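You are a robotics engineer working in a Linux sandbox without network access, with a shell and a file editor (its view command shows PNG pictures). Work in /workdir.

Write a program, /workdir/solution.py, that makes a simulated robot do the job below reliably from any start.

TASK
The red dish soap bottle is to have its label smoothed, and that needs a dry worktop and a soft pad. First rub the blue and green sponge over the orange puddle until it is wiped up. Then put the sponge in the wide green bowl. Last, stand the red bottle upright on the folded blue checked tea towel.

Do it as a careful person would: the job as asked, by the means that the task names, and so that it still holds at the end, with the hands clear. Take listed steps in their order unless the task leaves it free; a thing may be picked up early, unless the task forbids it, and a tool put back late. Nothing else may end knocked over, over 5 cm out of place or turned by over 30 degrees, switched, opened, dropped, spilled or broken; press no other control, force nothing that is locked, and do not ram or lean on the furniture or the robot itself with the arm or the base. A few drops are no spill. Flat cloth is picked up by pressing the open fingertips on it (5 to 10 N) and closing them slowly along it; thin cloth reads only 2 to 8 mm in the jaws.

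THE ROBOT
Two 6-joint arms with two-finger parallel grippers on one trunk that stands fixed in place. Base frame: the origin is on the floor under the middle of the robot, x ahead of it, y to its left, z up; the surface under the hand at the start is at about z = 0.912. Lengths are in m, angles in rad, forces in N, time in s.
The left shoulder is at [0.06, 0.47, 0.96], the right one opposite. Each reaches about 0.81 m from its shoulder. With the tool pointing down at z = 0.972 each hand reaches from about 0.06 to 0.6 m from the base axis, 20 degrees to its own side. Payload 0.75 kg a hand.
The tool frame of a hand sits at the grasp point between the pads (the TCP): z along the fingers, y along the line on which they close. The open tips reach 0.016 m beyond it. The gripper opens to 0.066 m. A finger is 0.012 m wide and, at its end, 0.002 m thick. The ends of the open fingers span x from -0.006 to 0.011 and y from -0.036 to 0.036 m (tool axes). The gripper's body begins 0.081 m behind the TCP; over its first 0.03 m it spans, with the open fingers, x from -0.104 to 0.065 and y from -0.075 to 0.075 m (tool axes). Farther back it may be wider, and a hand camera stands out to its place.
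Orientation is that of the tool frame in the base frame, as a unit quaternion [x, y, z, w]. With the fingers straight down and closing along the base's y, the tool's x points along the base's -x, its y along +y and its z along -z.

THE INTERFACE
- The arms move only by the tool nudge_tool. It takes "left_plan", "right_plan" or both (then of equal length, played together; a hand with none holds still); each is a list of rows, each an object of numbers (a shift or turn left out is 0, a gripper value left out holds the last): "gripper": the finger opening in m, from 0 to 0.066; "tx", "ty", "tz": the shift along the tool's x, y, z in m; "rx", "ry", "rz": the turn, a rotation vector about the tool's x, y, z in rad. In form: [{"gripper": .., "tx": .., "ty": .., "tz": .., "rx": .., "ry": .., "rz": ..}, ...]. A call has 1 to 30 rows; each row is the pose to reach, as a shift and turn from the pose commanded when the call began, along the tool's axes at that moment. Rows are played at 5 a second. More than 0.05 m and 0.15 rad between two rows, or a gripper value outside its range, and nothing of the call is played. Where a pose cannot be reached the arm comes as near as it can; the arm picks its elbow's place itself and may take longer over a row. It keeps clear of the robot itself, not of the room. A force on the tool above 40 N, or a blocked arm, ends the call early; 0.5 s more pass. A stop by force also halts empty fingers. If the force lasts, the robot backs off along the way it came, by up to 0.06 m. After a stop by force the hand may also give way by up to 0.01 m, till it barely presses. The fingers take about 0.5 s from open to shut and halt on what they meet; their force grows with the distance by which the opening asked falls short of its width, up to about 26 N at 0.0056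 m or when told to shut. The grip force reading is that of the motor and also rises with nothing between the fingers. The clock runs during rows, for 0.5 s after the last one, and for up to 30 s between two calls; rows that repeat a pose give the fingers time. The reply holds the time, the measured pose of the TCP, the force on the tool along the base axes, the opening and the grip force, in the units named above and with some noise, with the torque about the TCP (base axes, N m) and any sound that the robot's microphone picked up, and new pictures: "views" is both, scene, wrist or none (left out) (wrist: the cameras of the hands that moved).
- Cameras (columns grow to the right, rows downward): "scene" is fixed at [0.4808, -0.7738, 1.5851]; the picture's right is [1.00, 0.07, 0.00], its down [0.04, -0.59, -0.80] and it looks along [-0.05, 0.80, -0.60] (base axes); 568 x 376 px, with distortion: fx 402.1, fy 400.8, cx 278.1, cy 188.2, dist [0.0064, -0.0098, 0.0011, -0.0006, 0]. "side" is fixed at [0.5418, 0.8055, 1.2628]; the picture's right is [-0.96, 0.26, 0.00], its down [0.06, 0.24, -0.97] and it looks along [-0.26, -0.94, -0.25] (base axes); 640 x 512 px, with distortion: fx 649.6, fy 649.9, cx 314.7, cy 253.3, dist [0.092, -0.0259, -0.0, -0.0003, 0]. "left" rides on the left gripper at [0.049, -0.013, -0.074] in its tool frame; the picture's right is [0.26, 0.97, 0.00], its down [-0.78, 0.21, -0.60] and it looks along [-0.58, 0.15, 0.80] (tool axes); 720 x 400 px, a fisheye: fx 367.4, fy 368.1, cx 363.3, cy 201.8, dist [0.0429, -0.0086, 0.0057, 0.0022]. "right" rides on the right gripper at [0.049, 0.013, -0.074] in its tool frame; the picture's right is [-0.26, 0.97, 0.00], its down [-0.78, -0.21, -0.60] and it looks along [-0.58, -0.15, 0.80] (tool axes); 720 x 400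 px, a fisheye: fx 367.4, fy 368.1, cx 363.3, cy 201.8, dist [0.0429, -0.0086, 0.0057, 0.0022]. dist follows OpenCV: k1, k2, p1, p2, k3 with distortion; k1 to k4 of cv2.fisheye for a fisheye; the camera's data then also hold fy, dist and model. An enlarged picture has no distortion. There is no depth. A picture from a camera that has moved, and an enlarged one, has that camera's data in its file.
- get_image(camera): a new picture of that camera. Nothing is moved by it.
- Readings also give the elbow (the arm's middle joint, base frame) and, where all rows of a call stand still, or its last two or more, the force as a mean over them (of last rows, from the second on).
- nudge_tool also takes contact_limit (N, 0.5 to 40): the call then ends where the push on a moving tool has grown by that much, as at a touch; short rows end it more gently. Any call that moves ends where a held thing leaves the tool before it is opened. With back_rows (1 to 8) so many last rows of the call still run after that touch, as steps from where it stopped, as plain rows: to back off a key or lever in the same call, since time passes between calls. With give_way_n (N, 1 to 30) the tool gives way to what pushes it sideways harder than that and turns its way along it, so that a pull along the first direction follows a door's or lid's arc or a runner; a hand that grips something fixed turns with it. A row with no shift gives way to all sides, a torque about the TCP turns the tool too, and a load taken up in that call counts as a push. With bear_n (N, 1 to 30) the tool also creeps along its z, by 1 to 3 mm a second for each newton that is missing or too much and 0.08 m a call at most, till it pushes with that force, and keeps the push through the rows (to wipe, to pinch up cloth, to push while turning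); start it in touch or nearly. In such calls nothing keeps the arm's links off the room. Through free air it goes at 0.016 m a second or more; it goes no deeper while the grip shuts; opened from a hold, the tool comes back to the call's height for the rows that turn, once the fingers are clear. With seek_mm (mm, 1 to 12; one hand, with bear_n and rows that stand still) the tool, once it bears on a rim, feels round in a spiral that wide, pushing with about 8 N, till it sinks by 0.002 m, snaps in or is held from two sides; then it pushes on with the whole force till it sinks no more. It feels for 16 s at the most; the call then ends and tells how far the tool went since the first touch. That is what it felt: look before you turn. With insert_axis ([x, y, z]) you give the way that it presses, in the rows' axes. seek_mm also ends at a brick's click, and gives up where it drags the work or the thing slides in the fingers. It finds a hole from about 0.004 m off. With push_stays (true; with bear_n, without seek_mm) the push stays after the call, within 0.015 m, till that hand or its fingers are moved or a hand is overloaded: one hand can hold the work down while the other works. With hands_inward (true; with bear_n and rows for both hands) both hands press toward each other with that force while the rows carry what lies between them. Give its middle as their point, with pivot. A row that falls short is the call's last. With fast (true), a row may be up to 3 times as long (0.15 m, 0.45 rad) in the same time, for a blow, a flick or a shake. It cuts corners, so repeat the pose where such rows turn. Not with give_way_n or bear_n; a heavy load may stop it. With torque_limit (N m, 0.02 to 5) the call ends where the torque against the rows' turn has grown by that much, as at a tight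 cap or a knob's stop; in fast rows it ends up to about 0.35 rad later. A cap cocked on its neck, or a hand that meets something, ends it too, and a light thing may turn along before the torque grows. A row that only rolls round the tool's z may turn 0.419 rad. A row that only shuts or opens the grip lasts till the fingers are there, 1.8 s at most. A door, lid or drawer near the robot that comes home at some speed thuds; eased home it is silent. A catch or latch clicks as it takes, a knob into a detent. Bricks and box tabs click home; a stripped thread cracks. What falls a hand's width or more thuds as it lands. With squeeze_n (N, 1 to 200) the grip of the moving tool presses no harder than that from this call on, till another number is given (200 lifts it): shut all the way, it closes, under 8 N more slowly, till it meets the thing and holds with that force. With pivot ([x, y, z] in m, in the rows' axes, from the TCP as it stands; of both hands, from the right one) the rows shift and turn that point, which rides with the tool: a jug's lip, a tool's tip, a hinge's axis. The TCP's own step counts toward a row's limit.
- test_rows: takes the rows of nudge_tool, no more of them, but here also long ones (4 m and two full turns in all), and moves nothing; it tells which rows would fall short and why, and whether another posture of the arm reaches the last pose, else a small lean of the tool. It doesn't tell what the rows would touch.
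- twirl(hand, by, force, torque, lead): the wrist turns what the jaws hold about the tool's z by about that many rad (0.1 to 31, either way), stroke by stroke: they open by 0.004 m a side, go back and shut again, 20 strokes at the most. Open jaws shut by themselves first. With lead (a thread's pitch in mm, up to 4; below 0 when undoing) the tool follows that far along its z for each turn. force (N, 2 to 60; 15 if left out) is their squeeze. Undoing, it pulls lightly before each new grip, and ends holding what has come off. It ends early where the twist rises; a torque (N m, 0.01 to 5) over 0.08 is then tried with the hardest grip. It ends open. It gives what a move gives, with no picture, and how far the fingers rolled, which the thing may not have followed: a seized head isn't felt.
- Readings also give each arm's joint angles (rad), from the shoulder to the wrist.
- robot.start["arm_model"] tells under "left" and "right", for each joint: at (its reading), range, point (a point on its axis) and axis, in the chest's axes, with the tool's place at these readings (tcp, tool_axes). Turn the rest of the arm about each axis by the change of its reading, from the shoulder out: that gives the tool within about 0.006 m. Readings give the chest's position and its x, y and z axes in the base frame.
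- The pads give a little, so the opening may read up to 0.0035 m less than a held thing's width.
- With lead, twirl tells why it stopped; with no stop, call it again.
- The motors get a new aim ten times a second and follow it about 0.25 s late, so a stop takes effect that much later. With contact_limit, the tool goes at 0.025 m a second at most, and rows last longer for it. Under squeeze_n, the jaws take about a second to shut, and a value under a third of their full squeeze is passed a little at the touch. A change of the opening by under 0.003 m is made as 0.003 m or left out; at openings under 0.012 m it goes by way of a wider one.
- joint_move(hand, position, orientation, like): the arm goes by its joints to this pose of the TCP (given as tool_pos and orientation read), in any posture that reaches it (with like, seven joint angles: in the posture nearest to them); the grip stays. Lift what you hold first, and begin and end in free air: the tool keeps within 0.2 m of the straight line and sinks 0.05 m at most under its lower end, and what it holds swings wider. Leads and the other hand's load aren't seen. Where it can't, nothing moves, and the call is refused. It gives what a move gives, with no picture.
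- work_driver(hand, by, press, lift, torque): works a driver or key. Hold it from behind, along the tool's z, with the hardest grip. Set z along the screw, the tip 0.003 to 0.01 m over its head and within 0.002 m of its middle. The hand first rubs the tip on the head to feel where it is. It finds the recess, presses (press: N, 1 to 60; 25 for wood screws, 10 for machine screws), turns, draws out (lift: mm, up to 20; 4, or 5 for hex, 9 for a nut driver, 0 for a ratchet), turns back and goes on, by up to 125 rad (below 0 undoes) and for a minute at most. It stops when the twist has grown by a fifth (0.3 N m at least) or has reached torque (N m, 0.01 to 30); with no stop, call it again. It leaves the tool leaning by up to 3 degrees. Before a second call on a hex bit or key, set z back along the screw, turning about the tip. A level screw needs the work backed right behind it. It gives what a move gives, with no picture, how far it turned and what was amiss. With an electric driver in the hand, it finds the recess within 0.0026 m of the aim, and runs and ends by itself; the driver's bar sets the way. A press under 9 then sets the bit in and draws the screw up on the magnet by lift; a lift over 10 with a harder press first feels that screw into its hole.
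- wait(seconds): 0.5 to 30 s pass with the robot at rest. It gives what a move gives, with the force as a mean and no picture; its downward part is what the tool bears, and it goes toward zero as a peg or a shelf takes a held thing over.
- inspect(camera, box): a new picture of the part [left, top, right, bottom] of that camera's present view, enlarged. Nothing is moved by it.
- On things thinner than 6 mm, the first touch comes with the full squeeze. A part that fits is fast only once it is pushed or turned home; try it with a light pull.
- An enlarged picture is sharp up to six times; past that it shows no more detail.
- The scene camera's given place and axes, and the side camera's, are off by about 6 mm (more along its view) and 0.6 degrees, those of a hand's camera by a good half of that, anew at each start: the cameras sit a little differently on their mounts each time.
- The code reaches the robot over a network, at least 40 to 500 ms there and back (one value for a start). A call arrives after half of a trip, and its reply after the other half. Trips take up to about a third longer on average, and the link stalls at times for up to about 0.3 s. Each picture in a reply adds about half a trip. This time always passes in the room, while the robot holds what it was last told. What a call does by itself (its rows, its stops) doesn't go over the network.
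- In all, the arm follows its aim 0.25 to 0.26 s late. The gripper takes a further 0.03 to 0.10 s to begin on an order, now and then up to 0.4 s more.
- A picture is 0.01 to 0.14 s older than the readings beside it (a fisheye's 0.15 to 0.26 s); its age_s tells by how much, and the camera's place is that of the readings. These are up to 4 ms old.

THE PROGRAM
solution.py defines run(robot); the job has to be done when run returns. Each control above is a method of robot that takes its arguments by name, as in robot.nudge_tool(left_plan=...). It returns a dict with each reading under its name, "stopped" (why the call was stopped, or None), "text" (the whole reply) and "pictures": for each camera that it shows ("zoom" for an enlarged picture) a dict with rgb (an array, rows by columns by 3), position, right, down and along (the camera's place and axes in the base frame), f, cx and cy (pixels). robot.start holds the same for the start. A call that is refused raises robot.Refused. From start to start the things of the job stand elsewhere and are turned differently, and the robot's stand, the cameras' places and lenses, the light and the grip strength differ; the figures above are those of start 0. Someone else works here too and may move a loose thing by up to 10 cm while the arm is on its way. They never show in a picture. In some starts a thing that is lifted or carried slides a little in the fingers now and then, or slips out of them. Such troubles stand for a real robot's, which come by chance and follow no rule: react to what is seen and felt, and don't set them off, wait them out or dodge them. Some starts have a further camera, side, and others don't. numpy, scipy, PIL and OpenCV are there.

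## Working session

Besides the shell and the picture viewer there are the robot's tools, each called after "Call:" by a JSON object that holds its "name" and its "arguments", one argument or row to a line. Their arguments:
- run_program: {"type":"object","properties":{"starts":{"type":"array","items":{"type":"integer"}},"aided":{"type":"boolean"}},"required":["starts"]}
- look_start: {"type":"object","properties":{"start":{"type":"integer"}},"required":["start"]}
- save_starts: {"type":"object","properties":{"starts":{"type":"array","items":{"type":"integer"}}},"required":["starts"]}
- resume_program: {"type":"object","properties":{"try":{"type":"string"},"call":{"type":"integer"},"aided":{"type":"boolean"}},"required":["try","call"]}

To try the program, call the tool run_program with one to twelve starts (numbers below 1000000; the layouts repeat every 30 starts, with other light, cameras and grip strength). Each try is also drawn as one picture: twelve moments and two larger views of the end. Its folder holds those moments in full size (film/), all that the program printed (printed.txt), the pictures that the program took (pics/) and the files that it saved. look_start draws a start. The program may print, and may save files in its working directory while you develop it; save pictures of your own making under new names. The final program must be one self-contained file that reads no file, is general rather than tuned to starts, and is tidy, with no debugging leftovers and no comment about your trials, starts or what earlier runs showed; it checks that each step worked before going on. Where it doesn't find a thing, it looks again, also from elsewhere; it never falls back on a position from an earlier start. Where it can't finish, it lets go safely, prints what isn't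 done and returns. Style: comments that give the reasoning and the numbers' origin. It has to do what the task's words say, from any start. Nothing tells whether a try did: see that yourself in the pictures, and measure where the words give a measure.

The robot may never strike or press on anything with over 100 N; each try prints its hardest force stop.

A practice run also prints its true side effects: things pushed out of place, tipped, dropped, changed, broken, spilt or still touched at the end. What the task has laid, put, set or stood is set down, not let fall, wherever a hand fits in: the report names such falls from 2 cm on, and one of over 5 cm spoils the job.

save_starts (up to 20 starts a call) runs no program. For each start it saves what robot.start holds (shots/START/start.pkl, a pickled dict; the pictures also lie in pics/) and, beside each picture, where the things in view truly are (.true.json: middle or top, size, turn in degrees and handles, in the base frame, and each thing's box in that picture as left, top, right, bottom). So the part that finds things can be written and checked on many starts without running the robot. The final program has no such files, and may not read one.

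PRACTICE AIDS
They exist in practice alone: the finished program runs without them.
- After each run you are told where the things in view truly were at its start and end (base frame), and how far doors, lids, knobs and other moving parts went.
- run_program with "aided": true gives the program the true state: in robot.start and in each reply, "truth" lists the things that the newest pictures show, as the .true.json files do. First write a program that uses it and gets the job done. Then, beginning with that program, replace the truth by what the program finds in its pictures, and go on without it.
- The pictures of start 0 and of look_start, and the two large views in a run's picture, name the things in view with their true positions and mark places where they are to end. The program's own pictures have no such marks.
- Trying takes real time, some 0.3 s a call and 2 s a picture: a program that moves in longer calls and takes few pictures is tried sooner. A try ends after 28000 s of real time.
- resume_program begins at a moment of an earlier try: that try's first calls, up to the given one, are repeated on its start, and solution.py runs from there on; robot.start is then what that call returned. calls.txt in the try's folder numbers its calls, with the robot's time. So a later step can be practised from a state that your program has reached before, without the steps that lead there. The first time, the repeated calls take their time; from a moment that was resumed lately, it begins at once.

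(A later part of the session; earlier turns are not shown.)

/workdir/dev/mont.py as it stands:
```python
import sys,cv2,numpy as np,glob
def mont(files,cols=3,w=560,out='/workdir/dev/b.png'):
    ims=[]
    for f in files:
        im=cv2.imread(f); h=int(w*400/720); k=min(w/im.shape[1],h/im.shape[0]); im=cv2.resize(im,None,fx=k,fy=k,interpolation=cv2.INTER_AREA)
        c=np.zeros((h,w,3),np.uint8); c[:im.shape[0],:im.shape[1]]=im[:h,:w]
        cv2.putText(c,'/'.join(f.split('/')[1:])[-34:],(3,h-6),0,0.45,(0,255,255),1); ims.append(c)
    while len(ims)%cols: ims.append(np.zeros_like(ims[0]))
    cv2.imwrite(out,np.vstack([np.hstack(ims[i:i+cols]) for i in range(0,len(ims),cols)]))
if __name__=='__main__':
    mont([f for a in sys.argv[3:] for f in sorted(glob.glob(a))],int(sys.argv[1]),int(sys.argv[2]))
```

```bash
cd /workdir && sed -n 805,1310p solution.py
```

```text
class Job:
    # Leaning the fingers forward lengthens the reach and takes the hand's mount away from the
    # bottle. Much more would bring the camera, which is under them, down on the bowl's rim.
    SPONGE_TILT = np.radians(28)
    # The fingertips' height as they hold the sponge; their lower corners are 3 mm lower still.
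    TIP_HEIGHT = 0.013
    # In line with its arm, as it works, the hand lies this much under its reading. Turned across
    # to pick the sponge up it errs by 5 mm more or less, so heights aren't taken over from there.
    SAG = 0.003
    # The open fingers are only 3 mm wider than the sponge, and the hand is good to 2 mm a side.
    # So one finger leads, comes down with room to spare and shoves the sponge sideways a little;
    # that leaves the whole play to the other finger. Stages, as `sponge_pose` takes them:
    HOVER = [(0.006, 0.12, 0.26), (0.006, 0.07, 0.26), (0.006, 0.041, 0.26)]
    ENTRY = [(0.006, 0.022, 0.26), (-0.004, 0.022, 0.26), (-0.011, 0.021, 0.0), (-0.012, TIP_HEIGHT, 0.0)]
    # The sponge is soft: 2 cm of squeeze give about 5 N, ample for its weight and the rubbing.
    # Empty fingers read 1 N at most.
    SPONGE_GRIP, SPONGE_FELT = 0.038, 2.0
    # The bottle is held with level fingers, which keeps the elbow well bent: near full stretch the
    # joints' friction reads as 40 N. Tilted up a little, the wrist never has to be straight.
    CAP_AIM, CAP_TILT = (CAP_LOW + CAP_HIGH) / 2, np.radians(92)
    # Held at this height, its shoulder leaves the open fingers 9 mm a side. Should it slip, it drops
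    # by its lift and the relieved arm rises, 35 mm in all: it lands with its cap still held.
    BOTTLE_HOLD = 0.176
    # The shoulder tapers by up to 23 degrees, so it may slide till the pads are on the cap. That
    # calls for a new grip, but an arm in which it slides again puts up with ever higher holds.
    HIGHEST_HOLD, HOLD_STEP = CAP_LOW - 0.003, 0.009
    # How near to the shoulder a level hand can come, and between which distances it can work.
    LEVEL_NEAREST, CAP_NEAREST, CAP_REACH = 0.29, 0.35, 0.76
    # With the bottle 0.68 m out the shoulder's motor still raises the arm; at 0.70 m it stalls.
    STRONG = 0.675
    # Up to this tilt the wrist is bent downward wherever the hand is.
    STEEP = np.radians(55)
    # Loads travel low, so that a slip is no great fall. The bottle has to pass the towel's fold.
    SPONGE_LIFT, BOTTLE_LIFT = 0.018, TOWEL_FOLD + 0.004

    def __init__(self, robot):
        self.robot = robot
        self.arms = {side: Arm(robot, side) for side in ("left", "right")}
        self.left, self.right = self.arms["left"], self.arms["right"]
        self.fixed = [name for name in ("scene", "side") if name in robot.start["pictures"]]
        # By how much each camera's given place has to be shifted to agree with the right hand.
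        self.shift = {}
        self.bowl = self.bottle = self.puddle = self.towel = None
        # Which arm holds something, what it is, and its points in tool axes.
        self.holder = self.held = self.load = None
        # The hand's tilt and height at which the sponge was taken off the worktop.
        self.sponge_tilt = self.sponge_height = None
        # For the held bottle: the hand's axes, its error, and the ground's z as that hand reads it;
        # how far above its foot it is held, and the ends of its way.
        self.bottle_axes = self.hand_error = self.ground = self.hold = self.way = None
        self.strong, self.highest_hold = self.STRONG, dict.fromkeys(self.arms, self.HIGHEST_HOLD)

    # ----- Looking -----------------------------------------------------------------------------
    def view(self, camera, past_bottle=True):
        """A new picture, with the arms, what they hold and the bottle marked as in its way."""
        picture = self.robot.get_image(camera=camera)["pictures"][camera]
        own = self.arms.get(camera)
        position, axes = own.camera_pose() if own else View.given_pose(picture)
        view = View(picture, (position + self.shift.get(camera, 0.0), axes))
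        for arm in self.arms.values():
            view.screens += arm.bodies()[:2] if arm is own else arm.bodies()
        if self.held == "sponge" or (self.held and past_bottle):
            view.screens.append(self.holder.put(self.load))
        if self.bottle and past_bottle and self.held != "bottle":
            view.screens.append(self.bottle.put(BOTTLE_BODY))
        return view

    def free_arms(self):
        return [arm for arm in self.arms.values() if arm is not self.holder]

    def locate(self, name, finder, sure):
        """Find a thing with the fixed cameras, else with the free hands, else from other places.

        The first sighting whose fit reaches `sure` is taken, or else the best one. A camera that
        has been matched to the hand is good to 2 cm, so beside it the others count less.
        """
        best, most = None, 0.0
        for swing in (None, 0.0, -0.45, 0.45):
            if swing is not None:
                for arm in self.free_arms():
                    self.stand_back(arm, swing)
            for camera in self.fixed + [arm.side for arm in self.free_arms()]:
                thing = finder(self.view(camera, past_bottle=name != "bottle"))
                if thing is None:
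                    continue
                if camera in self.shift:
                    thing.error = 0.02
                worth = thing.fit * (0.6 if self.shift and camera not in self.shift else 1.0)
                if worth >= sure:
                    return thing
                if worth > most:
                    best, most = thing, worth
            if best and (swing is not None or most > 0.7 * sure):
                return best
        raise Setback(f"the {name} is nowhere to be seen")

    # In full view the bowl fits to 0.9 or more, the bottle and the towel to about 0.7. An arm in
    # front of these two lowers the fit by a third but hardly shifts the place.
    def locate_bowl(self):
        self.bowl = self.locate("bowl", find_bowl, 0.7)

    def locate_bottle(self):
        self.bottle = self.locate("bottle", find_bottle, 0.5)

    def locate_towel(self):
        self.towel = self.locate("towel", find_towel, 0.42)

    # ----- Moving ------------------------------------------------------------------------------
    def gaps(self, arm, poses, ignore=()):
        """How near the hand and its load come to the bowl and the bottle, at each pose."""
        points = placed(np.vstack([OPEN_HAND, self.load]) if arm is self.holder else OPEN_HAND, poses)
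        gaps = np.ones(len(poses))
        if self.bowl and "bowl" not in ignore:
            gaps = np.minimum(gaps, bowl_gap(points, self.bowl))
        if self.bottle and "bottle" not in ignore and not (self.held == "bottle" and arm is self.holder):
            gaps = np.minimum(gaps, bottle_gap(points, self.bottle))
        return gaps

    def drive(self, arm, poses, **options):
        """Run through poses; a stop by force and a lost load are setbacks."""
        for _ in range(12):
            why, poses = arm.follow(poses, **options)
            if arm is self.holder and not self.still_held():
                name, self.holder, self.held = self.held, None, None
                raise Setback(f"the {name} slipped out of the fingers")
            if why is None:
                return
            if "left the tool" not in why:
                raise Setback(f"the {arm.side} arm was stopped ({why})")
            # The load only shifted in the fingers: go on.
            poses = arm.through(poses[:1], 0.015) + poses[1:]
            options.pop("hold", None)
        raise Setback(f"the {arm.side} arm keeps stopping")

    def move(self, arm, position, axes=None, step=0.025, within=None):
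        """Go straight to a pose and come to rest; correct a miss of more than `within` m."""
        axes = arm.axes if axes is None else axes
        for _ in range(3):
            self.drive(arm, arm.through([(position, axes)], step), hold=2)
            if within is None or np.linalg.norm(arm.position - position) < within:
                return

    def travel(self, arm, position, axes, step=0.03, within=None):
        """Go to a pose by the lowest way that keeps 3 cm from bowl and bottle."""
        start, goal = (arm.position, arm.axes), (position, axes)
        halfway = arm.axes @ from_vector(to_vector(arm.axes.T @ axes) / 2)
        middle = (arm.position + position) / 2
        routes = [[goal]]
        routes += [[(middle - back * level(arm.heading_to(middle)), halfway), goal] for back in (0.05, 0.1, 0.15)]
        for height in np.maximum(max(arm.position[2], position[2]) - TABLE, [0.0, 0.1, 0.2, 0.28]):
            routes.append([(at_height(arm.position, height), arm.axes), (at_height(position, height), axes), goal])
        wanted = min(0.03, self.gaps(arm, [start, goal]).min() - 0.003)
        best, most = None, -np.inf
        for route in routes:
            poses = arm.through(route, step)
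            gap = self.gaps(arm, poses).min() - (not all(arm.reaches(*pose, spare=-0.007) for pose in poses))
            if gap > most:
                best, most = poses, gap
            if gap >= wanted:
                break
        self.drive(arm, best, hold=2)
        if within and np.linalg.norm(arm.position - position) > within:
            self.move(arm, position, axes, within=within)

    def stand_back(self, arm, swing=0.0):
        """Out of the way and above the bottle, facing the puddle or else the shared worktop."""
        heading = arm.heading_to(self.puddle.place if self.puddle else np.array([0.4, 0.0, TABLE])) + swing
        position, axes = at_height(arm.shoulder + 0.3 * level(heading), 0.25), tool_axes(heading, 0.15)
        if np.linalg.norm(arm.position - position) > 0.015:
            self.travel(arm, position, axes)

    def still_held(self):
        """Empty fingers close up and go slack."""
        if self.held == "bottle":
            return self.holder.opening > NOZZLE_R
        return self.holder.squeeze > self.SPONGE_FELT

    def release(self, arm):
        """Open, and draw the fingers back."""
        self.holder = self.held = None
        arm.band = arm.FREE
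        arm.grip(OPEN)
        if arm.is_level():
            # Up beside the cap there is more room. The hand sags by up to 4 cm in a swing, which
            # would wedge it on the bottle's shoulder, so it backs off first.
            self.move(arm, arm.position + (self.CAP_AIM - self.BOTTLE_HOLD) * UP, step=0.008)
            radius, heading = arm.polar(arm.position)
            back = np.clip(radius - self.LEVEL_NEAREST, 0.0, 0.10)
            self.move(arm, arm.position - back * level(heading) + 0.01 * UP, step=0.012)
            arm.swing(arm.position + 0.03 * UP, tool_axes(heading, self.STEEP))
        else:
            self.move(arm, arm.position + 0.07 * unit(-arm.axes[:, 2] + 0.2 * UP), step=0.012)

    def recover(self):
        """After a setback: put down what is held, and get both hands out of the way."""
        if self.held == "sponge":
            if apart(self.right.position, self.bowl.place) < BOWL_R + SPONGE_L / 2:
                clear = at_height(self.puddle.place, self.sponge_height + self.SPONGE_LIFT)
                self.travel(self.right, clear, self.right.axes)
            self.put_down_sponge(0.0)
        if self.held == "bottle":
            with suppress(Setback):
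                self.leave_edge(self.holder)
        if self.held == "bottle":
            self.put_down_bottle(self.holder)
        for arm in self.arms.values():
            if arm.opening < OPEN - 0.004 or arm.is_level():
                self.release(arm)
        self.bottle = find_bottle(self.view(self.fixed[0], past_bottle=False)) or self.bottle
        for arm in self.arms.values():
            self.stand_back(arm)

    def attempt(self, step, tries=12):
        """Do a step, afresh after each setback. A load may slip several times running."""
        for k in range(tries):
            try:
                if k:
                    self.recover()
                return step()
            except (Setback, self.robot.Refused) as error:
                print(f"Setback: {error}.")
        raise Setback(f"{tries} attempts failed")

    # ----- The survey --------------------------------------------------------------------------
    def survey(self):
        """Find the puddle, and make it the landmark by which the cameras agree with the hand.

        From afar a camera is wrong by up to 4 cm; the hand's, from close by, by under 1 cm.
        """
        for arm in self.arms.values():
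            self.stand_back(arm)
        self.shift = {}
        self.locate_bottle()
        self.locate_bowl()
        rough = self.locate("puddle", find_puddle, 0.9)
        views = {camera: self.view(camera, past_bottle=False) for camera in self.fixed}
        self.puddle, heading = rough, self.right.heading_to(rough.place)
        # From these places the puddle shows between the picture's upper edge and the fingertips.
        for back, height in ((0.085, 0.11), (0.085, 0.11), (0.14, 0.17)):
            position = at_height(self.puddle.place, height) - back * level(heading)
            self.travel(self.right, position, tool_axes(heading, self.SPONGE_TILT))
            view = self.view("right")
            close = find_puddle(view)
            if close and close.fit > 0.9 and apart(close.place, rough.place) < 0.08:
                self.puddle = close
                break
            # A part of it still tells where to aim.
            offset = puddle_offset(view, self.puddle)
            if offset is not None:
                self.puddle = Puddle(self.puddle.points - offset)
        for camera, view in views.items():
            # The bottle may hide a part of the puddle: as this camera places it, errors and all.
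            bottle = find_bottle(view)
            view.screens += [bottle.put(BOTTLE_BODY)] if bottle else []
            offset = puddle_offset(view, self.puddle)
            if offset is not None:
                self.shift[camera] = offset
        self.fixed.sort(key=lambda camera: camera not in self.shift)
        self.stand_back(self.right)

    # ----- The sponge --------------------------------------------------------------------------
    def sponge_pose(self, sponge, grasp, gap, height, roll):
        """The hand's pose with its leading fingertip `gap` m beside the sponge, `height` m up.

        `roll` dips that finger under the other. Higher up the hand keeps back, as its camera looks ahead.
        """
        frame = sponge.axes @ turn("z", grasp.flip)
        axes = frame @ turn("x", -grasp.side * roll) @ tool_axes(0.0, grasp.tilt)
        back = np.tan(grasp.tilt) * (height - self.TIP_HEIGHT) + 0.3 * max(0.0, height - 0.045)
        tip = sponge.place + frame @ [grasp.along + 0.005 - back, grasp.side * (SPONGE_W / 2 + gap), height]
        return tip - axes @ [0.0026, grasp.side * OPEN / 2, 0.016], axes

    def choose_grasp(self, sponge):
        """Across the sponge's middle if there is room; beside the bowl, off centre."""
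        best, least = None, np.inf
        tilts = self.SPONGE_TILT + np.radians([0, -12, 8])
        for grasp in map(Grasp._make, itertools.product((0.0, np.pi), (-1, 1), tilts, (0.0, -0.012, 0.012))):
            poses = [self.sponge_pose(sponge, grasp, *stage) for stage in self.HOVER + self.ENTRY]
            if not all(self.right.reaches(*pose) for pose in poses):
                continue
            off_line = abs(bearing(level(sponge.yaw + grasp.flip - self.right.heading_to(sponge.place))))
            crowded = max(0.0, 0.008 - self.gaps(self.right, poses, ["bottle"]).min())
            crowded += 2 * max(0.0, 0.02 - self.gaps(self.right, poses, ["bowl"]).min())
            # In units of 1 mm too little room: a right angle at the wrist counts as 1.2 mm, and
            # 12 mm off centre as 2 mm. The shove had better go away from the worktop's front edge.
            cost = 1000 * crowded + 0.5 * off_line ** 2 + 160 * abs(grasp.along)
            cost += 10 * abs(grasp.tilt - self.SPONGE_TILT) - 0.3 * grasp.side * np.sin(sponge.yaw + grasp.flip)
            # Of two equals, the hand keeps to the one that it is turned to.
            cost += 0.2 * np.linalg.norm(to_vector(self.right.axes.T @ poses[0][1]))
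            if cost < least:
                best, least = grasp, cost
        if best is None:
            raise Setback("the sponge is out of reach")
        return best

    def pick_sponge(self):
        """Steer the open fingers round the sponge by the hand's camera, and check how they sit."""
        arm = self.right
        self.locate_bottle()
        self.locate_bowl()
        sponge = self.locate("sponge", lambda view: find_sponge(view, self.bowl), 0.7)
        grasp = self.choose_grasp(sponge)
        for _ in range(3):
            self.travel(arm, *self.sponge_pose(sponge, grasp, *self.HOVER[0]))
            view = self.view(arm.side)
            guesses = [sponge, find_sponge(view, self.bowl)]
            sponge = max((refine_sponge(view, guess) for guess in guesses if guess), key=lambda thing: thing.fit)
            if sponge.fit < 0.6:
                raise Setback("the sponge isn't where it was")
            # In another posture the hand errs otherwise, so a longer way calls for a new search.
            grasp = self.choose_grasp(sponge)
            if np.linalg.norm(self.sponge_pose(sponge, grasp, *self.HOVER[0])[0] - arm.position) < 0.03:
                break
        for stage in self.HOVER[1:] + self.HOVER[-1:] * 3:
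            self.move(arm, *self.sponge_pose(sponge, grasp, *stage), step=0.015)
            view = self.view(arm.side)
            sponge = refine_sponge(view, sponge)
            miss = self.sponge_pose(sponge, grasp, *stage)[0] - arm.position
            if sponge.fit < 0.55:
                raise Setback("the sponge isn't where it was")
            if stage is self.HOVER[-1] and np.linalg.norm(miss) < 0.004:
                break
        entry = [self.sponge_pose(sponge, grasp, *stage) for stage in self.ENTRY]
        self.drive(arm, arm.through(entry, 0.003, spin=0.04), hold=2)
        view = self.view(arm.side)
        shoved = sponge.place + sponge.axes @ turn("z", grasp.flip) @ [0.0, grasp.side * self.ENTRY[-1][0], 0.0]
        inside = refine_sponge(view, Thing(shoved, sponge.yaw, lean=sponge.lean))
        # A finger that has come down on the sponge's edge dents and tips it.
        if inside.fit < 0.7 or np.linalg.norm(inside.lean - sponge.lean) > 0.08 or apart(inside.place, shoved) > 0.012:
            self.move(arm, arm.position + 0.05 * UP, step=0.012)
            raise Setback("the fingers didn't come round the sponge")
        arm.grip(self.SPONGE_GRIP)
        self.holder, self.held = arm, "sponge"
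        self.load = (inside.put(SPONGE_BODY) - arm.position) @ arm.axes
        self.sponge_tilt = float(np.arccos(-arm.axes[2, 2]))
        self.sponge_height = arm.position[2] - inside.place[2] + self.SAG
        self.move(arm, arm.position + self.SPONGE_LIFT * UP, step=0.009, within=0.005)

    def put_down_sponge(self, floor):
        """Let the sponge go on a floor `floor` m over the worktop, and feel that it stays behind.

        It is too soft for its touch to be felt through the joints' friction, so this goes by height.
        It fills the open fingers and may wedge in them as it springs back. It is loose only while
        they open, so it gets some room to slide down then, and a little more at each new try.
        """
        arm = self.right
        place, axes = at_height(arm.position, self.sponge_height + floor), arm.axes
        self.holder = self.held = None
        for room in (0.007, 0.016, 0.023, 0.03):
            self.move(arm, place + room * UP, axes, step=0.008, within=0.004)
            arm.grip(OPEN)
            # From here the fingers close above a sponge that has stayed behind, even if it leans.
            self.move(arm, place + 0.039 * UP, axes, step=0.008, within=0.006)
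            arm.grip(self.SPONGE_GRIP)
            if arm.squeeze < self.SPONGE_FELT:
                return self.release(arm)
        self.holder, self.held = arm, "sponge"
        raise Setback("the sponge sticks in the fingers")

    def wiping_lanes(self, dirt, height):
        """The hand's axes and a path on which the sponge passes over all of `dirt`, both ways."""
        arm, middle = self.right, dirt.mean(axis=0)
        steps = np.arange(-0.09, 0.091, 0.0075)
        best = None
        for swing in np.radians([0, -20, 20, -40, 40, -60, 60]):
            heading = arm.heading_to(middle) + swing
            frame, axes = turn("z", heading), tool_axes(heading, self.sponge_tilt)
            grid = at_height(middle, height) + box(steps, steps, [0.0]) @ frame.T
            poses = [(point, axes) for point in grid]
            free = grid[(self.gaps(arm, poses) > 0.018) & [arm.reaches(*pose) for pose in poses]]
            if not len(free):
                continue
            # The sponge presses hardest near the fingers: count dirt that they can't get close to.
            offsets = abs((dirt[:, None] - free[None]) @ frame)[..., :2] / [SPONGE_L / 2, SPONGE_W / 2]
            cost = np.maximum(offsets.max(axis=2).min(axis=1) - 0.3, 0).mean() + 0.02 * abs(swing)
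            if best is None or cost < best[0]:
                best = cost, frame, axes, free
            if cost < 0.02:
                break
        if best is None:
            raise Setback("there is no room to wipe")
        _, frame, axes, free = best
        local = (dirt - middle) @ frame
        low, high = local.min(axis=0)[:2], local.max(axis=0)[:2]
        corners = []
        for way in (0, 1):
            # Strokes overshoot by 1.5 cm; lanes are less than half the sponge's width apart.
            lanes = np.linspace(low[1 - way], high[1 - way], int(np.ceil((high - low)[1 - way] / 0.025)) + 1)
            ends = [low[way] - 0.015, high[way] + 0.015]
            for k, lane in enumerate(lanes):
                corners += [np.roll([end, lane], way) for end in (ends[::-1] if k % 2 else ends)]
        strokes = [np.linspace(a, b, int(np.linalg.norm(b - a) / 0.015) + 2)[:-1] for a, b in zip(corners, corners[1:])]
        path = at_height(middle, height) + np.vstack(strokes + corners[-1:]) @ frame[:, :2].T
        # Points that come too near the bottle or the bowl give way to the nearest free ones.
        distances = np.linalg.norm(path[:, None] - free[None], axis=2)
        return axes, np.where(distances.min(axis=1, keepdims=True) > 0.0055, free[distances.argmin(axis=1)], path)

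    def rub(self, dirt, depth):
        """Rub with the hand `depth` m under the height at which the sponge just lies on the worktop.

        The foam is the spring: pressing by force would sink it till the fingertips scrape.
        """
        arm = self.right
        axes, path = self.wiping_lanes(dirt, self.sponge_height - depth)
        self.travel(arm, at_height(path[0], self.sponge_height + self.SPONGE_LIFT), axes, step=0.02, within=0.008)
        self.move(arm, path[0], axes, step=0.007)
        self.drive(arm, arm.through([(point, axes) for point in path[1:]], 0.02), hold=2)
        self.move(arm, at_height(arm.position, self.sponge_height + self.SPONGE_LIFT), axes, step=0.01, within=0.006)

    def dirt_left(self, warmth):
        """The worktop points at the puddle's place that are warmer in colour than the rest."""
        arm = self.right
        heading = arm.heading_to(self.puddle.place)
        aside = at_height(self.puddle.place, self.sponge_height + self.SPONGE_LIFT) - 0.13 * level(heading)
        self.travel(arm, aside, tool_axes(heading, self.sponge_tilt), step=0.02, within=0.008)
        steps = np.arange(-0.1, 0.101, 0.002)
        points = self.puddle.place + box(steps, steps, [0.0])
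        beyond = beyond_hull(hull_of(self.puddle.points[:, :2]), points[:, :2])
        seen, dirty = np.zeros(len(points), bool), np.zeros(len(points), bool)

        def blurred(values):
            """Over 14 mm, which evens out the worktop's speckle."""
            return cv2.blur(values.reshape(len(steps), -1).astype(np.float32), (7, 7)).ravel()

        for swing in (0.0, -0.3, 0.3):
            self.stand_back(self.left, swing)
            for camera in self.fixed + ["left"]:
                view = self.view(camera)
                clear = view.sees(points)
                for body in (self.bottle.put(BOTTLE_BODY), self.bowl.put(BOWL_BODY), arm.put(self.load)):
                    clear &= ~view.covers(body, points, 0.012)
                warm = view.read(view.warmth, view.project(points)[None])[0]
                if (clear & (beyond > 0.015)).sum() < 500:
                    continue
                warm = blurred((warm - np.median(warm[clear & (beyond > 0.015)])) * clear)
                # Rubbing smears the puddle by up to 2 cm.
                seen, dirty = seen | clear, dirty | (clear & (beyond < 0.02) & (warm > warmth))
            if seen[beyond < 0].mean() > 0.97:
                break
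        # What no camera could see counts as still wet.
        return points[dirty | (~seen & (beyond < -0.005))]

    def wipe(self):
        if self.held != "sponge":
            self.pick_sponge()
        dirt = self.puddle.points
        # Each round presses harder; the fingertips' corners start 10 mm up. A faint tint that
        # outlasts several rounds is no liquid but light thrown back by the bottle.
        for depth, warmth in ((0.003, 0.07), (0.005, 0.09), (0.007, 0.13), (0.008, 0.2)):
            self.locate_bottle()
            self.locate_bowl()
            self.rub(dirt, depth)
            dirt = self.dirt_left(warmth)
            if not len(dirt):
                return
        raise Setback("some of the puddle is still there")

    def sponge_in_bowl(self):
        """Whether the sponge's blue sides show in the bowl's well."""
        steps = np.arange(-0.06, 0.061, 0.002)
        points = at_height(self.bowl.place, 0.025) + box(steps, steps, [0.0])
        for camera in self.fixed + list(self.arms):
            view = self.view(camera)
            blue = view.read(view.blue, view.project(points)[None])[0] * view.sees(points)
            # A fifth of the sponge's short side.
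            if blue.sum() * 0.002 ** 2 > 0.2 * SPONGE_W * SPONGE_H:
                return True
        return False

    def bowl_pose(self, lift):
        """The hand's pose with the sponge `lift` m over the bowl's floor, as central as it reaches."""
        arm = self.right
        heading = arm.heading_to(self.bowl.place)
        for short, more in sorted(itertools.product(np.arange(0, 0.041, 0.005), np.radians(np.arange(0, 21, 2))),
                                  key=lambda option: option[0] / 0.005 + option[1] / np.radians(3)):
            position = at_height(self.bowl.place, self.sponge_height + BOWL_FLOOR) - short * level(heading)
            axes = tool_axes(heading, self.sponge_tilt + more)
            if arm.reaches(position + 0.03 * UP, axes):
                return position + lift * UP, axes
        raise Setback("the bowl is out of reach")

    def stow_sponge(self):
        arm = self.right
        self.locate_bowl()
        if self.held != "sponge":
            if self.sponge_in_bowl():
                return
            self.pick_sponge()
        self.locate_bottle()
        # With 1.5 cm to spare over the rim, the sponge clears the bowl even if that is moved meanwhile.
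        over = BOWL_H + 0.015
        self.move(arm, at_height(arm.position, self.sponge_height + over), step=0.012, within=0.006)
        for _ in range(3):
            aimed = self.bowl
            position, axes = self.bowl_pose(over - BOWL_FLOOR)
            self.travel(arm, position - 0.04 * level(arm.heading_to(position)), axes, step=0.015)
            self.locate_bowl()
            if apart(aimed.place, self.bowl.place) < 0.015:
                break
        self.move(arm, *self.bowl_pose(0.02), step=0.012, within=0.008)
        self.put_down_sponge(BOWL_FLOOR)
        self.stand_back(arm)
        self.locate_bowl()
        if not self.sponge_in_bowl():
            raise Setback("the sponge isn't in the bowl")
```

```bash
cd /workdir && python3 dev/mont.py 4 480 runs/053_start193038/film/0[2-9]_* runs/053_start294021/film/0[2-9]_*; awk '{printf "%s:%s:%s ", $1,$2,substr($4,1,5)}' runs/053_start193038/calls.txt; echo; echo; awk '{printf "%s:%s:%s ", $1,$2,substr($4,1,5)}' runs/053_start294021/calls.txt; cat dev/build.sh dev/log.sh
```

```text
1:3.7:nudge 2:6.5:nudge 3:6.6:get_i 4:6.9:get_i 5:7.1:get_i 6:7.3:get_i 7:7.4:get_i 8:10.5:nudge 9:10.6:get_i 10:12.1:nudge 11:12.2:get_i 12:15.7:nudge 13:15.8:get_i 14:16.1:get_i 15:16.2:get_i 16:19.9:nudge 17:19.9:get_i 18:22.0:nudge 19:22.1:get_i 20:23.8:nudge 21:23.9:get_i 22:29.6:nudge 23:29.6:get_i 24:31.3:nudge 25:33.0:nudge 26:34.1:nudge 27:34.2:get_i 28:34.5:get_i 29:37.9:nudge 30:39.1:nudge 31:40.9:nudge 32:47.5:nudge 33:54.2:nudge 34:60.8:nudge 35:62.2:nudge 36:63.8:nudge 37:65.2:nudge 38:66.6:nudge 39:69.2:nudge 40:70.4:nudge 41:70.5:get_i 42:70.6:get_i 43:70.8:get_i 44:71.0:get_i 45:71.2:get_i 46:73.2:nudge 47:77.8:nudge 48:77.9:get_i 49:78.2:get_i 50:78.4:get_i 51:78.5:get_i 52:78.7:get_i 53:78.9:get_i 54:80.8:nudge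 55:80.9:get_i 56:82.8:nudge 57:82.9:get_i 58:83.1:get_i 59:83.3:get_i 60:83.5:get_i 61:83.6:get_i 62:83.8:get_i 63:86.3:nudge 64:87.7:nudge 65:89.1:nudge 66:90.3:nudge 67:93.0:nudge 68:94.8:nudge 69:96.2:nudge 70:98.0:nudge 71:99.6:nudge 72:100.8:nudge 73:102.6:nudge 74:104.2:nudge 75:105.4:nudge 76:107.2:nudge 77:108.6:nudge 78:110.0:nudge 79:111.8:nudge 80:113.2:nudge 81:114.4:nudge 82:115.8:nudge 83:117.6:nudge 84:119.8:nudge 85:122.0:nudge 86:125.6:nudge 87:125.7:get_i 88:125.9:get_i 89:126.0:get_i 90:126.3:get_i 91:126.7:get_i 92:130.4:nudge 93:130.5:get_i 94:132.8:joint 95:134.3:nudge 96:134.5:get_i 97:136.4:nudge 98:136.5:get_i 99:138.2:nudge 100:138.3:get_i 101:139.7:nudge 102:139.8:get_i 103:142.5:nudge 104:142.6:get_i 105:144.5:nudge 106:146.3:nudge 107:146.4:get_i 108:147.8:nudge 109:149.4:nudge 110:149.5:get_i 111:150.9:nudge 112:151.0:get_i 113:152.5:nudge 114:152.6:get_i 115:152.7:get_i 116:154.4:nudge 117:157.0:nudge 118:159.7:nudge 119:161.5:nudge 120:164.3:nudge 121:166.6:joint 122:170.0:nudge 123:170.1:get_i 124:170.4:get_i 125:170.8:get_i 126:173.9:nudge 127:174.0:get_i 128:176.3:joint 129:177.9:nudge 130:178.0:get_i 131:179.9:nudge 132:180.0:get_i 133:181.7:nudge 134:181.8:get_i 135:183.1:nudge 136:183.2:get_i 137:184.5:nudge 138:184.6:get_i 139:186.6:nudge 140:188.4:nudge 141:188.5:get_i 142:189.9:nudge 143:191.5:nudge 144:191.5:get_i 145:193.0:nudge 146:193.1:get_i 147:194.5:nudge 148:194.6:get_i 149:196.1:nudge 150:196.2:get_i 151:197.6:nudge 152:197.7:get_i 153:199.2:nudge 154:199.3:get_i 155:200.7:nudge 156:200.8:get_i 157:202.2:nudge 158:202.3:get_i 159:203.8:nudge 160:203.9:get_i 161:205.3:nudge 162:205.4:get_i 163:206.9:nudge 164:206.9:get_i 165:208.4:nudge 166:208.5:get_i 167:208.6:get_i 168:210.3:nudge 169:213.0:nudge 170:214.8:nudge 171:216.6:nudge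 172:219.4:nudge 173:221.6:joint 174:224.4:nudge 175:224.4:get_i 176:224.7:get_i 

1:3.7:nudge 2:6.4:nudge 3:6.5:get_i 4:6.7:get_i 5:6.9:get_i 6:7.0:get_i 7:7.1:get_i 8:10.2:nudge 9:10.2:get_i 10:13.4:nudge 11:13.5:get_i 12:13.7:get_i 13:13.9:get_i 14:16.3:nudge 15:16.4:get_i 16:18.6:nudge 17:18.7:get_i 18:20.3:nudge 19:20.4:get_i 20:21.6:nudge 21:21.7:get_i 22:27.1:nudge 23:27.1:get_i 24:29.0:nudge 25:30.6:nudge 26:31.7:nudge 27:31.8:get_i 28:32.0:get_i 29:35.0:nudge 30:36.7:nudge 31:43.3:nudge 32:49.9:nudge 33:56.5:nudge 34:57.4:nudge 35:59.0:nudge 36:60.2:nudge 37:62.9:nudge 38:64.1:nudge 39:64.2:get_i 40:64.3:get_i 41:64.4:get_i 42:64.5:get_i 43:64.6:get_i 44:66.6:nudge 45:71.2:nudge 46:71.2:get_i 47:73.3:nudge 48:74.6:nudge 49:75.8:nudge 50:77.0:nudge 51:78.8:nudge 52:80.8:nudge 53:82.2:nudge 54:83.2:nudge 55:85.0:nudge 56:87.2:nudge 57:90.9:nudge 58:91.0:get_i 59:91.1:get_i 60:91.2:get_i 61:91.5:get_i 62:91.8:get_i 63:95.3:nudge 64:95.4:get_i 65:97.6:joint 66:99.1:nudge 67:99.2:get_i 68:101.1:nudge 69:101.1:get_i 70:102.8:nudge 71:102.9:get_i 72:104.8:nudge 73:106.7:nudge 74:106.8:get_i 75:108.2:nudge 76:109.8:nudge 77:109.8:get_i 78:111.2:nudge 79:111.3:get_i 80:112.7:nudge 81:112.8:get_i 82:112.9:get_i 83:114.5:nudge 84:117.1:nudge 85:118.9:nudge 86:120.6:nudge 87:123.4:nudge 88:125.6:joint 89:128.8:nudge 90:128.8:get_i 91:129.1:get_i 92:129.4:get_i 93:132.8:nudge 94:132.9:get_i 95:135.2:joint 96:136.7:nudge 97:136.8:get_i 98:139.0:nudge 99:139.0:get_i 100:140.7:nudge 101:140.8:get_i 102:142.1:nudge 103:142.1:get_i 104:144.0:nudge 105:145.8:nudge 106:145.8:get_i 107:147.2:nudge 108:148.8:nudge 109:148.8:get_i 110:150.2:nudge 111:150.3:get_i 112:151.7:nudge 113:151.8:get_i 114:153.2:nudge 115:153.2:get_i 116:154.7:nudge 117:154.7:get_i 118:154.8:get_i 119:156.5:nudge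 120:159.1:nudge 121:160.8:nudge 122:162.6:nudge 123:165.4:nudge 124:167.6:joint 125:170.9:nudge 126:171.0:get_i 127:171.2:get_i 128:171.6:get_i 129:174.6:nudge 130:174.6:get_i 131:176.8:joint 132:178.4:nudge 133:178.4:get_i 134:180.3:nudge 135:180.4:get_i 136:182.1:nudge 137:182.2:get_i 138:183.5:nudge 139:183.6:get_i 140:184.8:nudge 141:184.9:get_i 142:186.2:nudge 143:186.2:get_i 144:187.5:nudge 145:187.6:get_i 146:189.4:nudge 147:190.6:nudge 148:192.4:nudge 149:192.5:get_i 150:193.9:nudge 151:195.5:nudge 152:195.5:get_i 153:196.9:nudge 154:197.0:get_i 155:198.4:nudge 156:198.5:get_i 157:199.9:nudge 158:199.9:get_i 159:201.3:nudge 160:201.4:get_i 161:202.8:nudge 162:202.9:get_i 163:204.3:nudge 164:204.3:get_i 165:205.8:nudge 166:205.8:get_i 167:207.2:nudge 168:207.3:get_i 169:208.7:nudge 170:208.8:get_i 171:210.2:nudge 172:210.3:get_i 173:210.4:get_i 174:212.1:nudge 175:214.6:nudge 176:216.4:nudge 177:218.2:nudge 178:220.9:nudge 179:223.2:joint 180:226.0:nudge 181:226.0:get_i 182:226.2:get_i #!/bin/bash
# build.sh [final]: join the sources; "final" drops the debug lines.
cd /workdir
if [ "$1" = final ]; then cat dev/src/[a-d]_*.py | grep -v '#D$' > solution.py
else cat dev/src/[a-d]_*.py dev/src/z_debug.py > solution.py; fi
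python3 -m py_compile solution.py && rm -rf __pycache__ && wc -l solution.py
#!/bin/bash
# log.sh RUN_START [from-pattern] [to-pattern]: compact log (Q=1 keeps joint angles)
f=$(ls -d /workdir/runs/${1%_*}_start${1#*_})/log.txt
q='s/ q \[[^]]*\]//'; [ -n "$Q" ] && q='s/xxxx//'
grep -v 'stops so far\|^JOINTS\|^TEXT' $f | sed -n "/${2:-.}/,/${3:-NEVERMATCH}/p" | sed -E 's/ +/ /g; s/\[ /[/g; s/ \]/]/g; s/ rot \[[^]]*\]//; '"$q"'; s/; the commanded pose is now the measured one//; s/ \(the readings are from after the stop\)//; s/ \((right|left) hand\)//; s/the force on the tool passed its limit/FORCE/; s/ yaw 0.0 lean \[0. 0.\]//; s/ lean \[0. 0.\]//' | cut -c1-${W:-200}
```

View /workdir/dev/b.png

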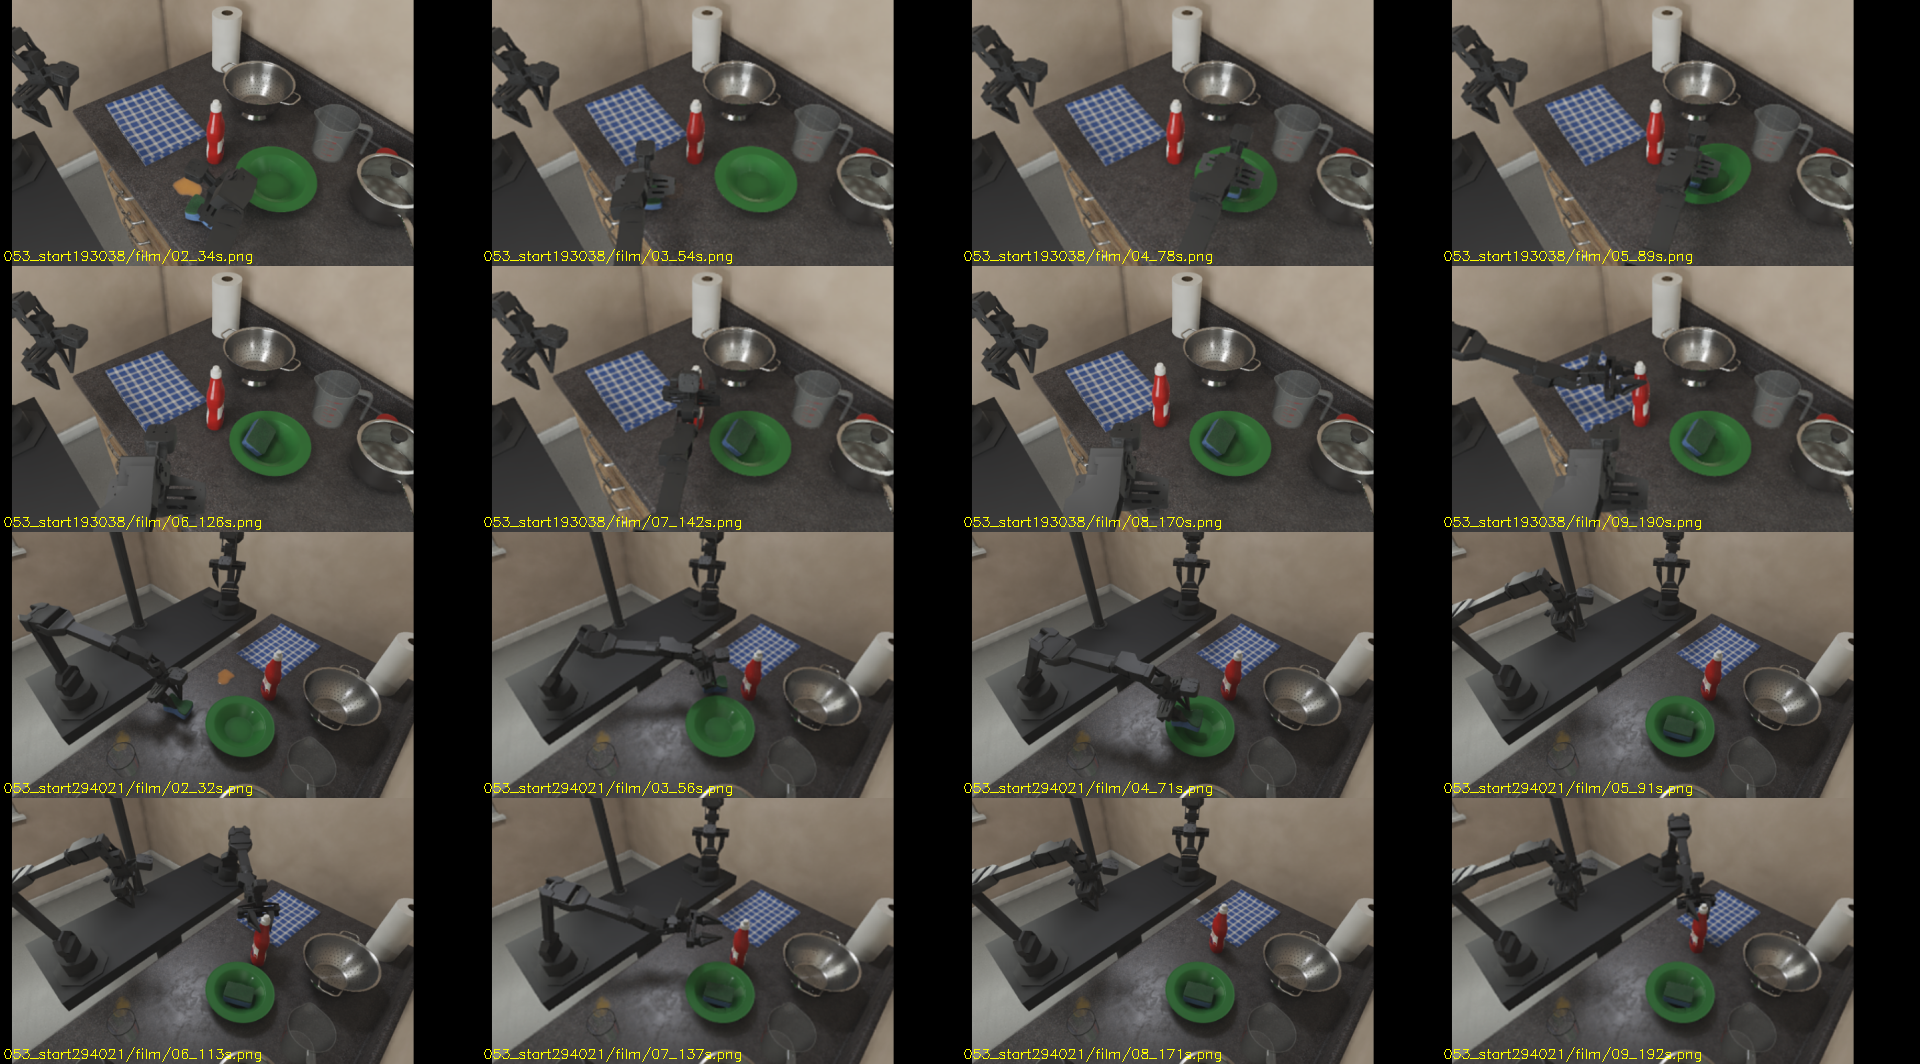

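```bash
cd /workdir && sed -n 105,245p solution.py; sed -n 320,376p solution.py
```

```text
    return (xy @ normals.T - (hull * normals).sum(axis=1)).max(axis=1)


# ---------------------------------------------------------------------------------------------
# Pictures
# ---------------------------------------------------------------------------------------------
class View:
    """A picture, its camera, its colour maps, and the bodies that stand in its way."""

    def __init__(self, picture, pose=None):
        self.rgb = picture["rgb"]
        self.height, self.width = self.rgb.shape[:2]
        self.focal = np.array([picture["f"], picture.get("fy", picture["f"])], float)
        self.middle = np.array([picture["cx"], picture["cy"]], float)
        self.fisheye = picture.get("model") == "fisheye"
        self.dist = np.array(picture.get("dist", np.zeros(5)), float)
        self.position, self.axes = pose or self.given_pose(picture)
        self.screens = []
        self.smooth = smooth = cv2.GaussianBlur(self.rgb.astype(np.float32), (0, 0), 0.8)
        # Worktop and robot are grey and fill most of the darker half: they give the colour cast.
        sample = smooth[::6, ::6].reshape(-1, 3) + 1
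        grey = sample.mean(axis=1)
        dull = (np.ptp(sample, axis=1) < 0.35 * grey) & (grey < np.percentile(grey, 70))
        cast = np.median(sample[dull] / grey[dull, None], axis=0) if dull.sum() > 100 else np.ones(3)
        red, green, blue = np.moveaxis(smooth / cast.astype(np.float32), 2, 0)
        self.light = (red + green + blue) / 3
        # Signed maps for finding edges, in grey levels.
        self.greenness = green - np.maximum(red, blue)
        self.coolness = np.maximum(green, blue) - red
        self.redness = red - np.maximum(green, blue)
        # Over the bare worktop's, the puddle's warmth is 0.5, that of a film left of it 0.1 to 0.3.
        self.warmth = (red - blue) / (self.light + 10)
        # Masks by ratios, which don't depend on the light's strength. Typical ratios: pad 0.18
        # and bowl 0.4 green, bottle 0.6 red, puddle 0.24 red and 0.5 against blue, worktop 0.
        red_ratio = self.redness / (red + 10)
        self.green = self.greenness > 0.075 * (green + 10)
        self.blue = (blue - red > 0.17 * (blue + 10)) & (blue > green)
        self.red = (red_ratio > 0.4) & (green - blue < 0.15 * red)
        self.orange = (red_ratio > 0.07) & (green - blue > 0.09 * (red + 10)) & (red - blue > 0.22 * (red + 10))

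    @staticmethod
    def given_pose(picture):
        axes = np.array([picture["right"], picture["down"], picture["along"]], float).T
        return np.array(picture["position"], float), Rotation.from_matrix(axes).as_matrix()

    def flat(self, points):
        """Points in the distortion-free image plane, where straight edges stay straight."""
        local = (np.atleast_2d(points) - self.position) @ self.axes
        return local[:, :2] / np.maximum(local[:, 2:], 0.003)

    def pixels(self, xy):
        k = self.dist
        r2 = (xy ** 2).sum(axis=-1, keepdims=True)
        if self.fisheye:
            r = np.sqrt(r2) + 1e-9
            t = np.arctan(r)
            xy = xy / r * t * (1 + k[0] * t ** 2 + k[1] * t ** 4 + k[2] * t ** 6 + k[3] * t ** 8)
        else:
            # The polynomial folds back far outside the picture, so it is held at its rim's value.
            r2 = np.minimum(r2, 1.5)
            x, y = xy[..., :1], xy[..., 1:]
            skew = np.concatenate([2 * k[2] * x * y + k[3] * (r2 + 2 * x * x),
                                   2 * k[3] * x * y + k[2] * (r2 + 2 * y * y)], axis=-1)
            xy = xy * (1 + k[0] * r2 + k[1] * r2 ** 2 + k[4] * r2 ** 3) + skew * (r2 < 1.5)
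        return xy * self.focal + self.middle

    def project(self, points):
        return self.pixels(self.flat(points))

    def read(self, image, uv):
        """The image's values at pixels of any array shape; zero outside the picture."""
        maps = np.clip(uv, -9, 9999).astype(np.float32).reshape(-1, uv.shape[-2], 2)
        values = cv2.remap(image.astype(np.float32, copy=False), maps, None, cv2.INTER_LINEAR)
        return values.reshape(uv.shape[:-1] + image.shape[2:])

    def framed(self, uv):
        return (uv > 2).all(axis=1) & (uv < [self.width - 3, self.height - 3]).all(axis=1)

    def open_at(self, xy, distance, margin=0.0):
        """Which image-plane points, at that distance, lie in the picture and behind no screen."""
        free = self.framed(self.pixels(xy))
        for body in self.screens:
            if ((body - self.position) @ self.axes[:, 2]).max() < 0.01:
                continue
            nearest = np.linalg.norm(body - self.position, axis=1).min()
            outline = hull_of(self.flat(body))
            near = free & (distance > nearest)
            near &= (xy > outline.min(axis=0) - margin).all(axis=1) & (xy < outline.max(axis=0) + margin).all(axis=1)
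            if len(outline) > 2 and near.any():
                free[near] = beyond_hull(outline, xy[near]) > margin
        return free

    def sees(self, points):
        points = np.atleast_2d(points)
        return self.open_at(self.flat(points), np.linalg.norm(points - self.position, axis=1))

    def covers(self, body, points, margin=0.0):
        """Which points appear within the outline of a convex body, grown by `margin` m."""
        reach = np.linalg.norm(body.mean(axis=0) - self.position)
        return beyond_hull(hull_of(self.flat(body)), self.flat(points)) < margin / reach


class Plan:
    """A picture redrawn from above, for things of a known height over the worktop."""

    CELL = 0.004
    # All of the worktop that either hand can reach.
    X, Y = np.arange(0.15, 0.88, CELL), np.arange(-0.62, 0.66, CELL)

    def __init__(self, view, height):
        x, y = np.meshgrid(self.X, self.Y, indexing="ij")
        self.view, self.shape = view, x.shape
        self.points = np.c_[x.ravel(), y.ravel(), np.full(x.size, TABLE + height)]
        self.uv = view.project(self.points).reshape(self.shape + (2,))
        self.seen = view.sees(self.points).reshape(self.shape)

    def draw(self, mask):
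        return self.view.read(mask, self.uv)

    def within(self, body, margin):
        return self.view.covers(body, self.points, margin).reshape(self.shape)

    def best_match(self, inside, outside, depth_of, size, rim, yaws):
        """Slide a shape over the plan: `inside` votes within it, `outside` in a rim round it.

        Returns the score (1 at best), the place and the yaw.
        """
        n = int((size / 2 + rim) / self.CELL) + 1
        x, y = np.mgrid[-n:n + 1, -n:n + 1] * self.CELL
        inside, outside = inside.astype(np.float32), outside.astype(np.float32)
        best = (-np.inf, None, 0.0)
        for yaw in yaws:
            depth = depth_of(x * np.cos(yaw) + y * np.sin(yaw), y * np.cos(yaw) - x * np.sin(yaw))
            body, band = (depth > 0).astype(np.float32), ((depth <= 0) & (depth > -rim)).astype(np.float32)
            score = cv2.filter2D(inside, -1, body / body.sum(), borderType=cv2.BORDER_CONSTANT)
            score += cv2.filter2D(outside, -1, band / band.sum(), borderType=cv2.BORDER_CONSTANT)
            if score.max() > best[0]:
                best = (float(score.max()), self.points[score.argmax()], yaw)
        return best



# ---------------------------------------------------------------------------------------------
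# The things
# ---------------------------------------------------------------------------------------------
class Thing:
    """Where something stands: the middle of its underside, its axes, and how well that fitted."""

    # How far off the place may be, as seen from afar by a camera that isn't matched to the hand.
    error = 0.05

    def __init__(self, place, yaw=0.0, fit=1.0, lean=(0.0, 0.0)):
        self.place, self.yaw, self.fit, self.lean = np.array(place, float), float(yaw), fit, np.array(lean)
        self.axes = from_vector([lean[0], lean[1], 0.0]) @ turn("z", yaw)

    def put(self, points):
        return self.place + points @ self.axes.T


class Puddle(Thing):
    """A puddle has no set shape, so the worktop points that it covers are kept."""

    def __init__(self, points, fit=1.0):
        super().__init__(points.mean(axis=0), fit=fit)
        self.points = points


def slab(low, high):
    return np.vstack([rounded_rectangle(SPONGE_L, SPONGE_W, SPONGE_CORNER, z) for z in (low, high)])


def ovals(rows):
    return np.vstack([oval(*row) for row in rows])


SPONGE_BODY, PAD_BODY = slab(0.0, SPONGE_H), slab(SPONGE_H - SPONGE_PAD, SPONGE_H)
BOWL_BODY = ovals([(BOWL_H, BOWL_R, BOWL_R, 2.0, 48), (0.0, BOWL_FOOT_R, BOWL_FOOT_R)])
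# Belly, shoulder, neck, cap and nozzle overlap, as each has to be convex.
BOTTLE_PIECES = [ovals(BOTTLE[:3]), ovals(BOTTLE[1:5]),
                 ovals([(CAP_LOW - 0.015, NECK_R, NECK_R), (CAP_LOW + 0.005, NECK_R, NECK_R)]),
                 ovals([(CAP_LOW, CAP_R, CAP_R), (CAP_HIGH, CAP_R, CAP_R)]),
                 ovals([(CAP_LOW + 0.005, NOZZLE_R, NOZZLE_R), (BOTTLE_H - 0.004, NOZZLE_R, NOZZLE_R),
                        (BOTTLE_H, NOZZLE_R - 0.002, NOZZLE_R - 0.002)])]
BOTTLE_BODY = np.vstack(BOTTLE_PIECES)


def find_bowl(view):
    plan = Plan(view, BOWL_H)
    green = plan.draw(view.green)
    score, place, _ = plan.best_match(green - 0.5 * (1 - green) * plan.seen, -green,
                                      lambda x, y: BOWL_R - np.hypot(x, y), 2 * BOWL_R, 0.02, [0.0])
    if score < 0.3:
        return None
    x, share = fit_outline(view, lambda x: [Part(Thing(at_height(x, 0)).put(BOWL_BODY), view.greenness, 12)],
                           place[:2], [0.02, 0.02], [6, 3])
    return Thing(at_height(x, 0), fit=share) if share > 0.3 else Thing(at_height(place, 0), fit=share)
```

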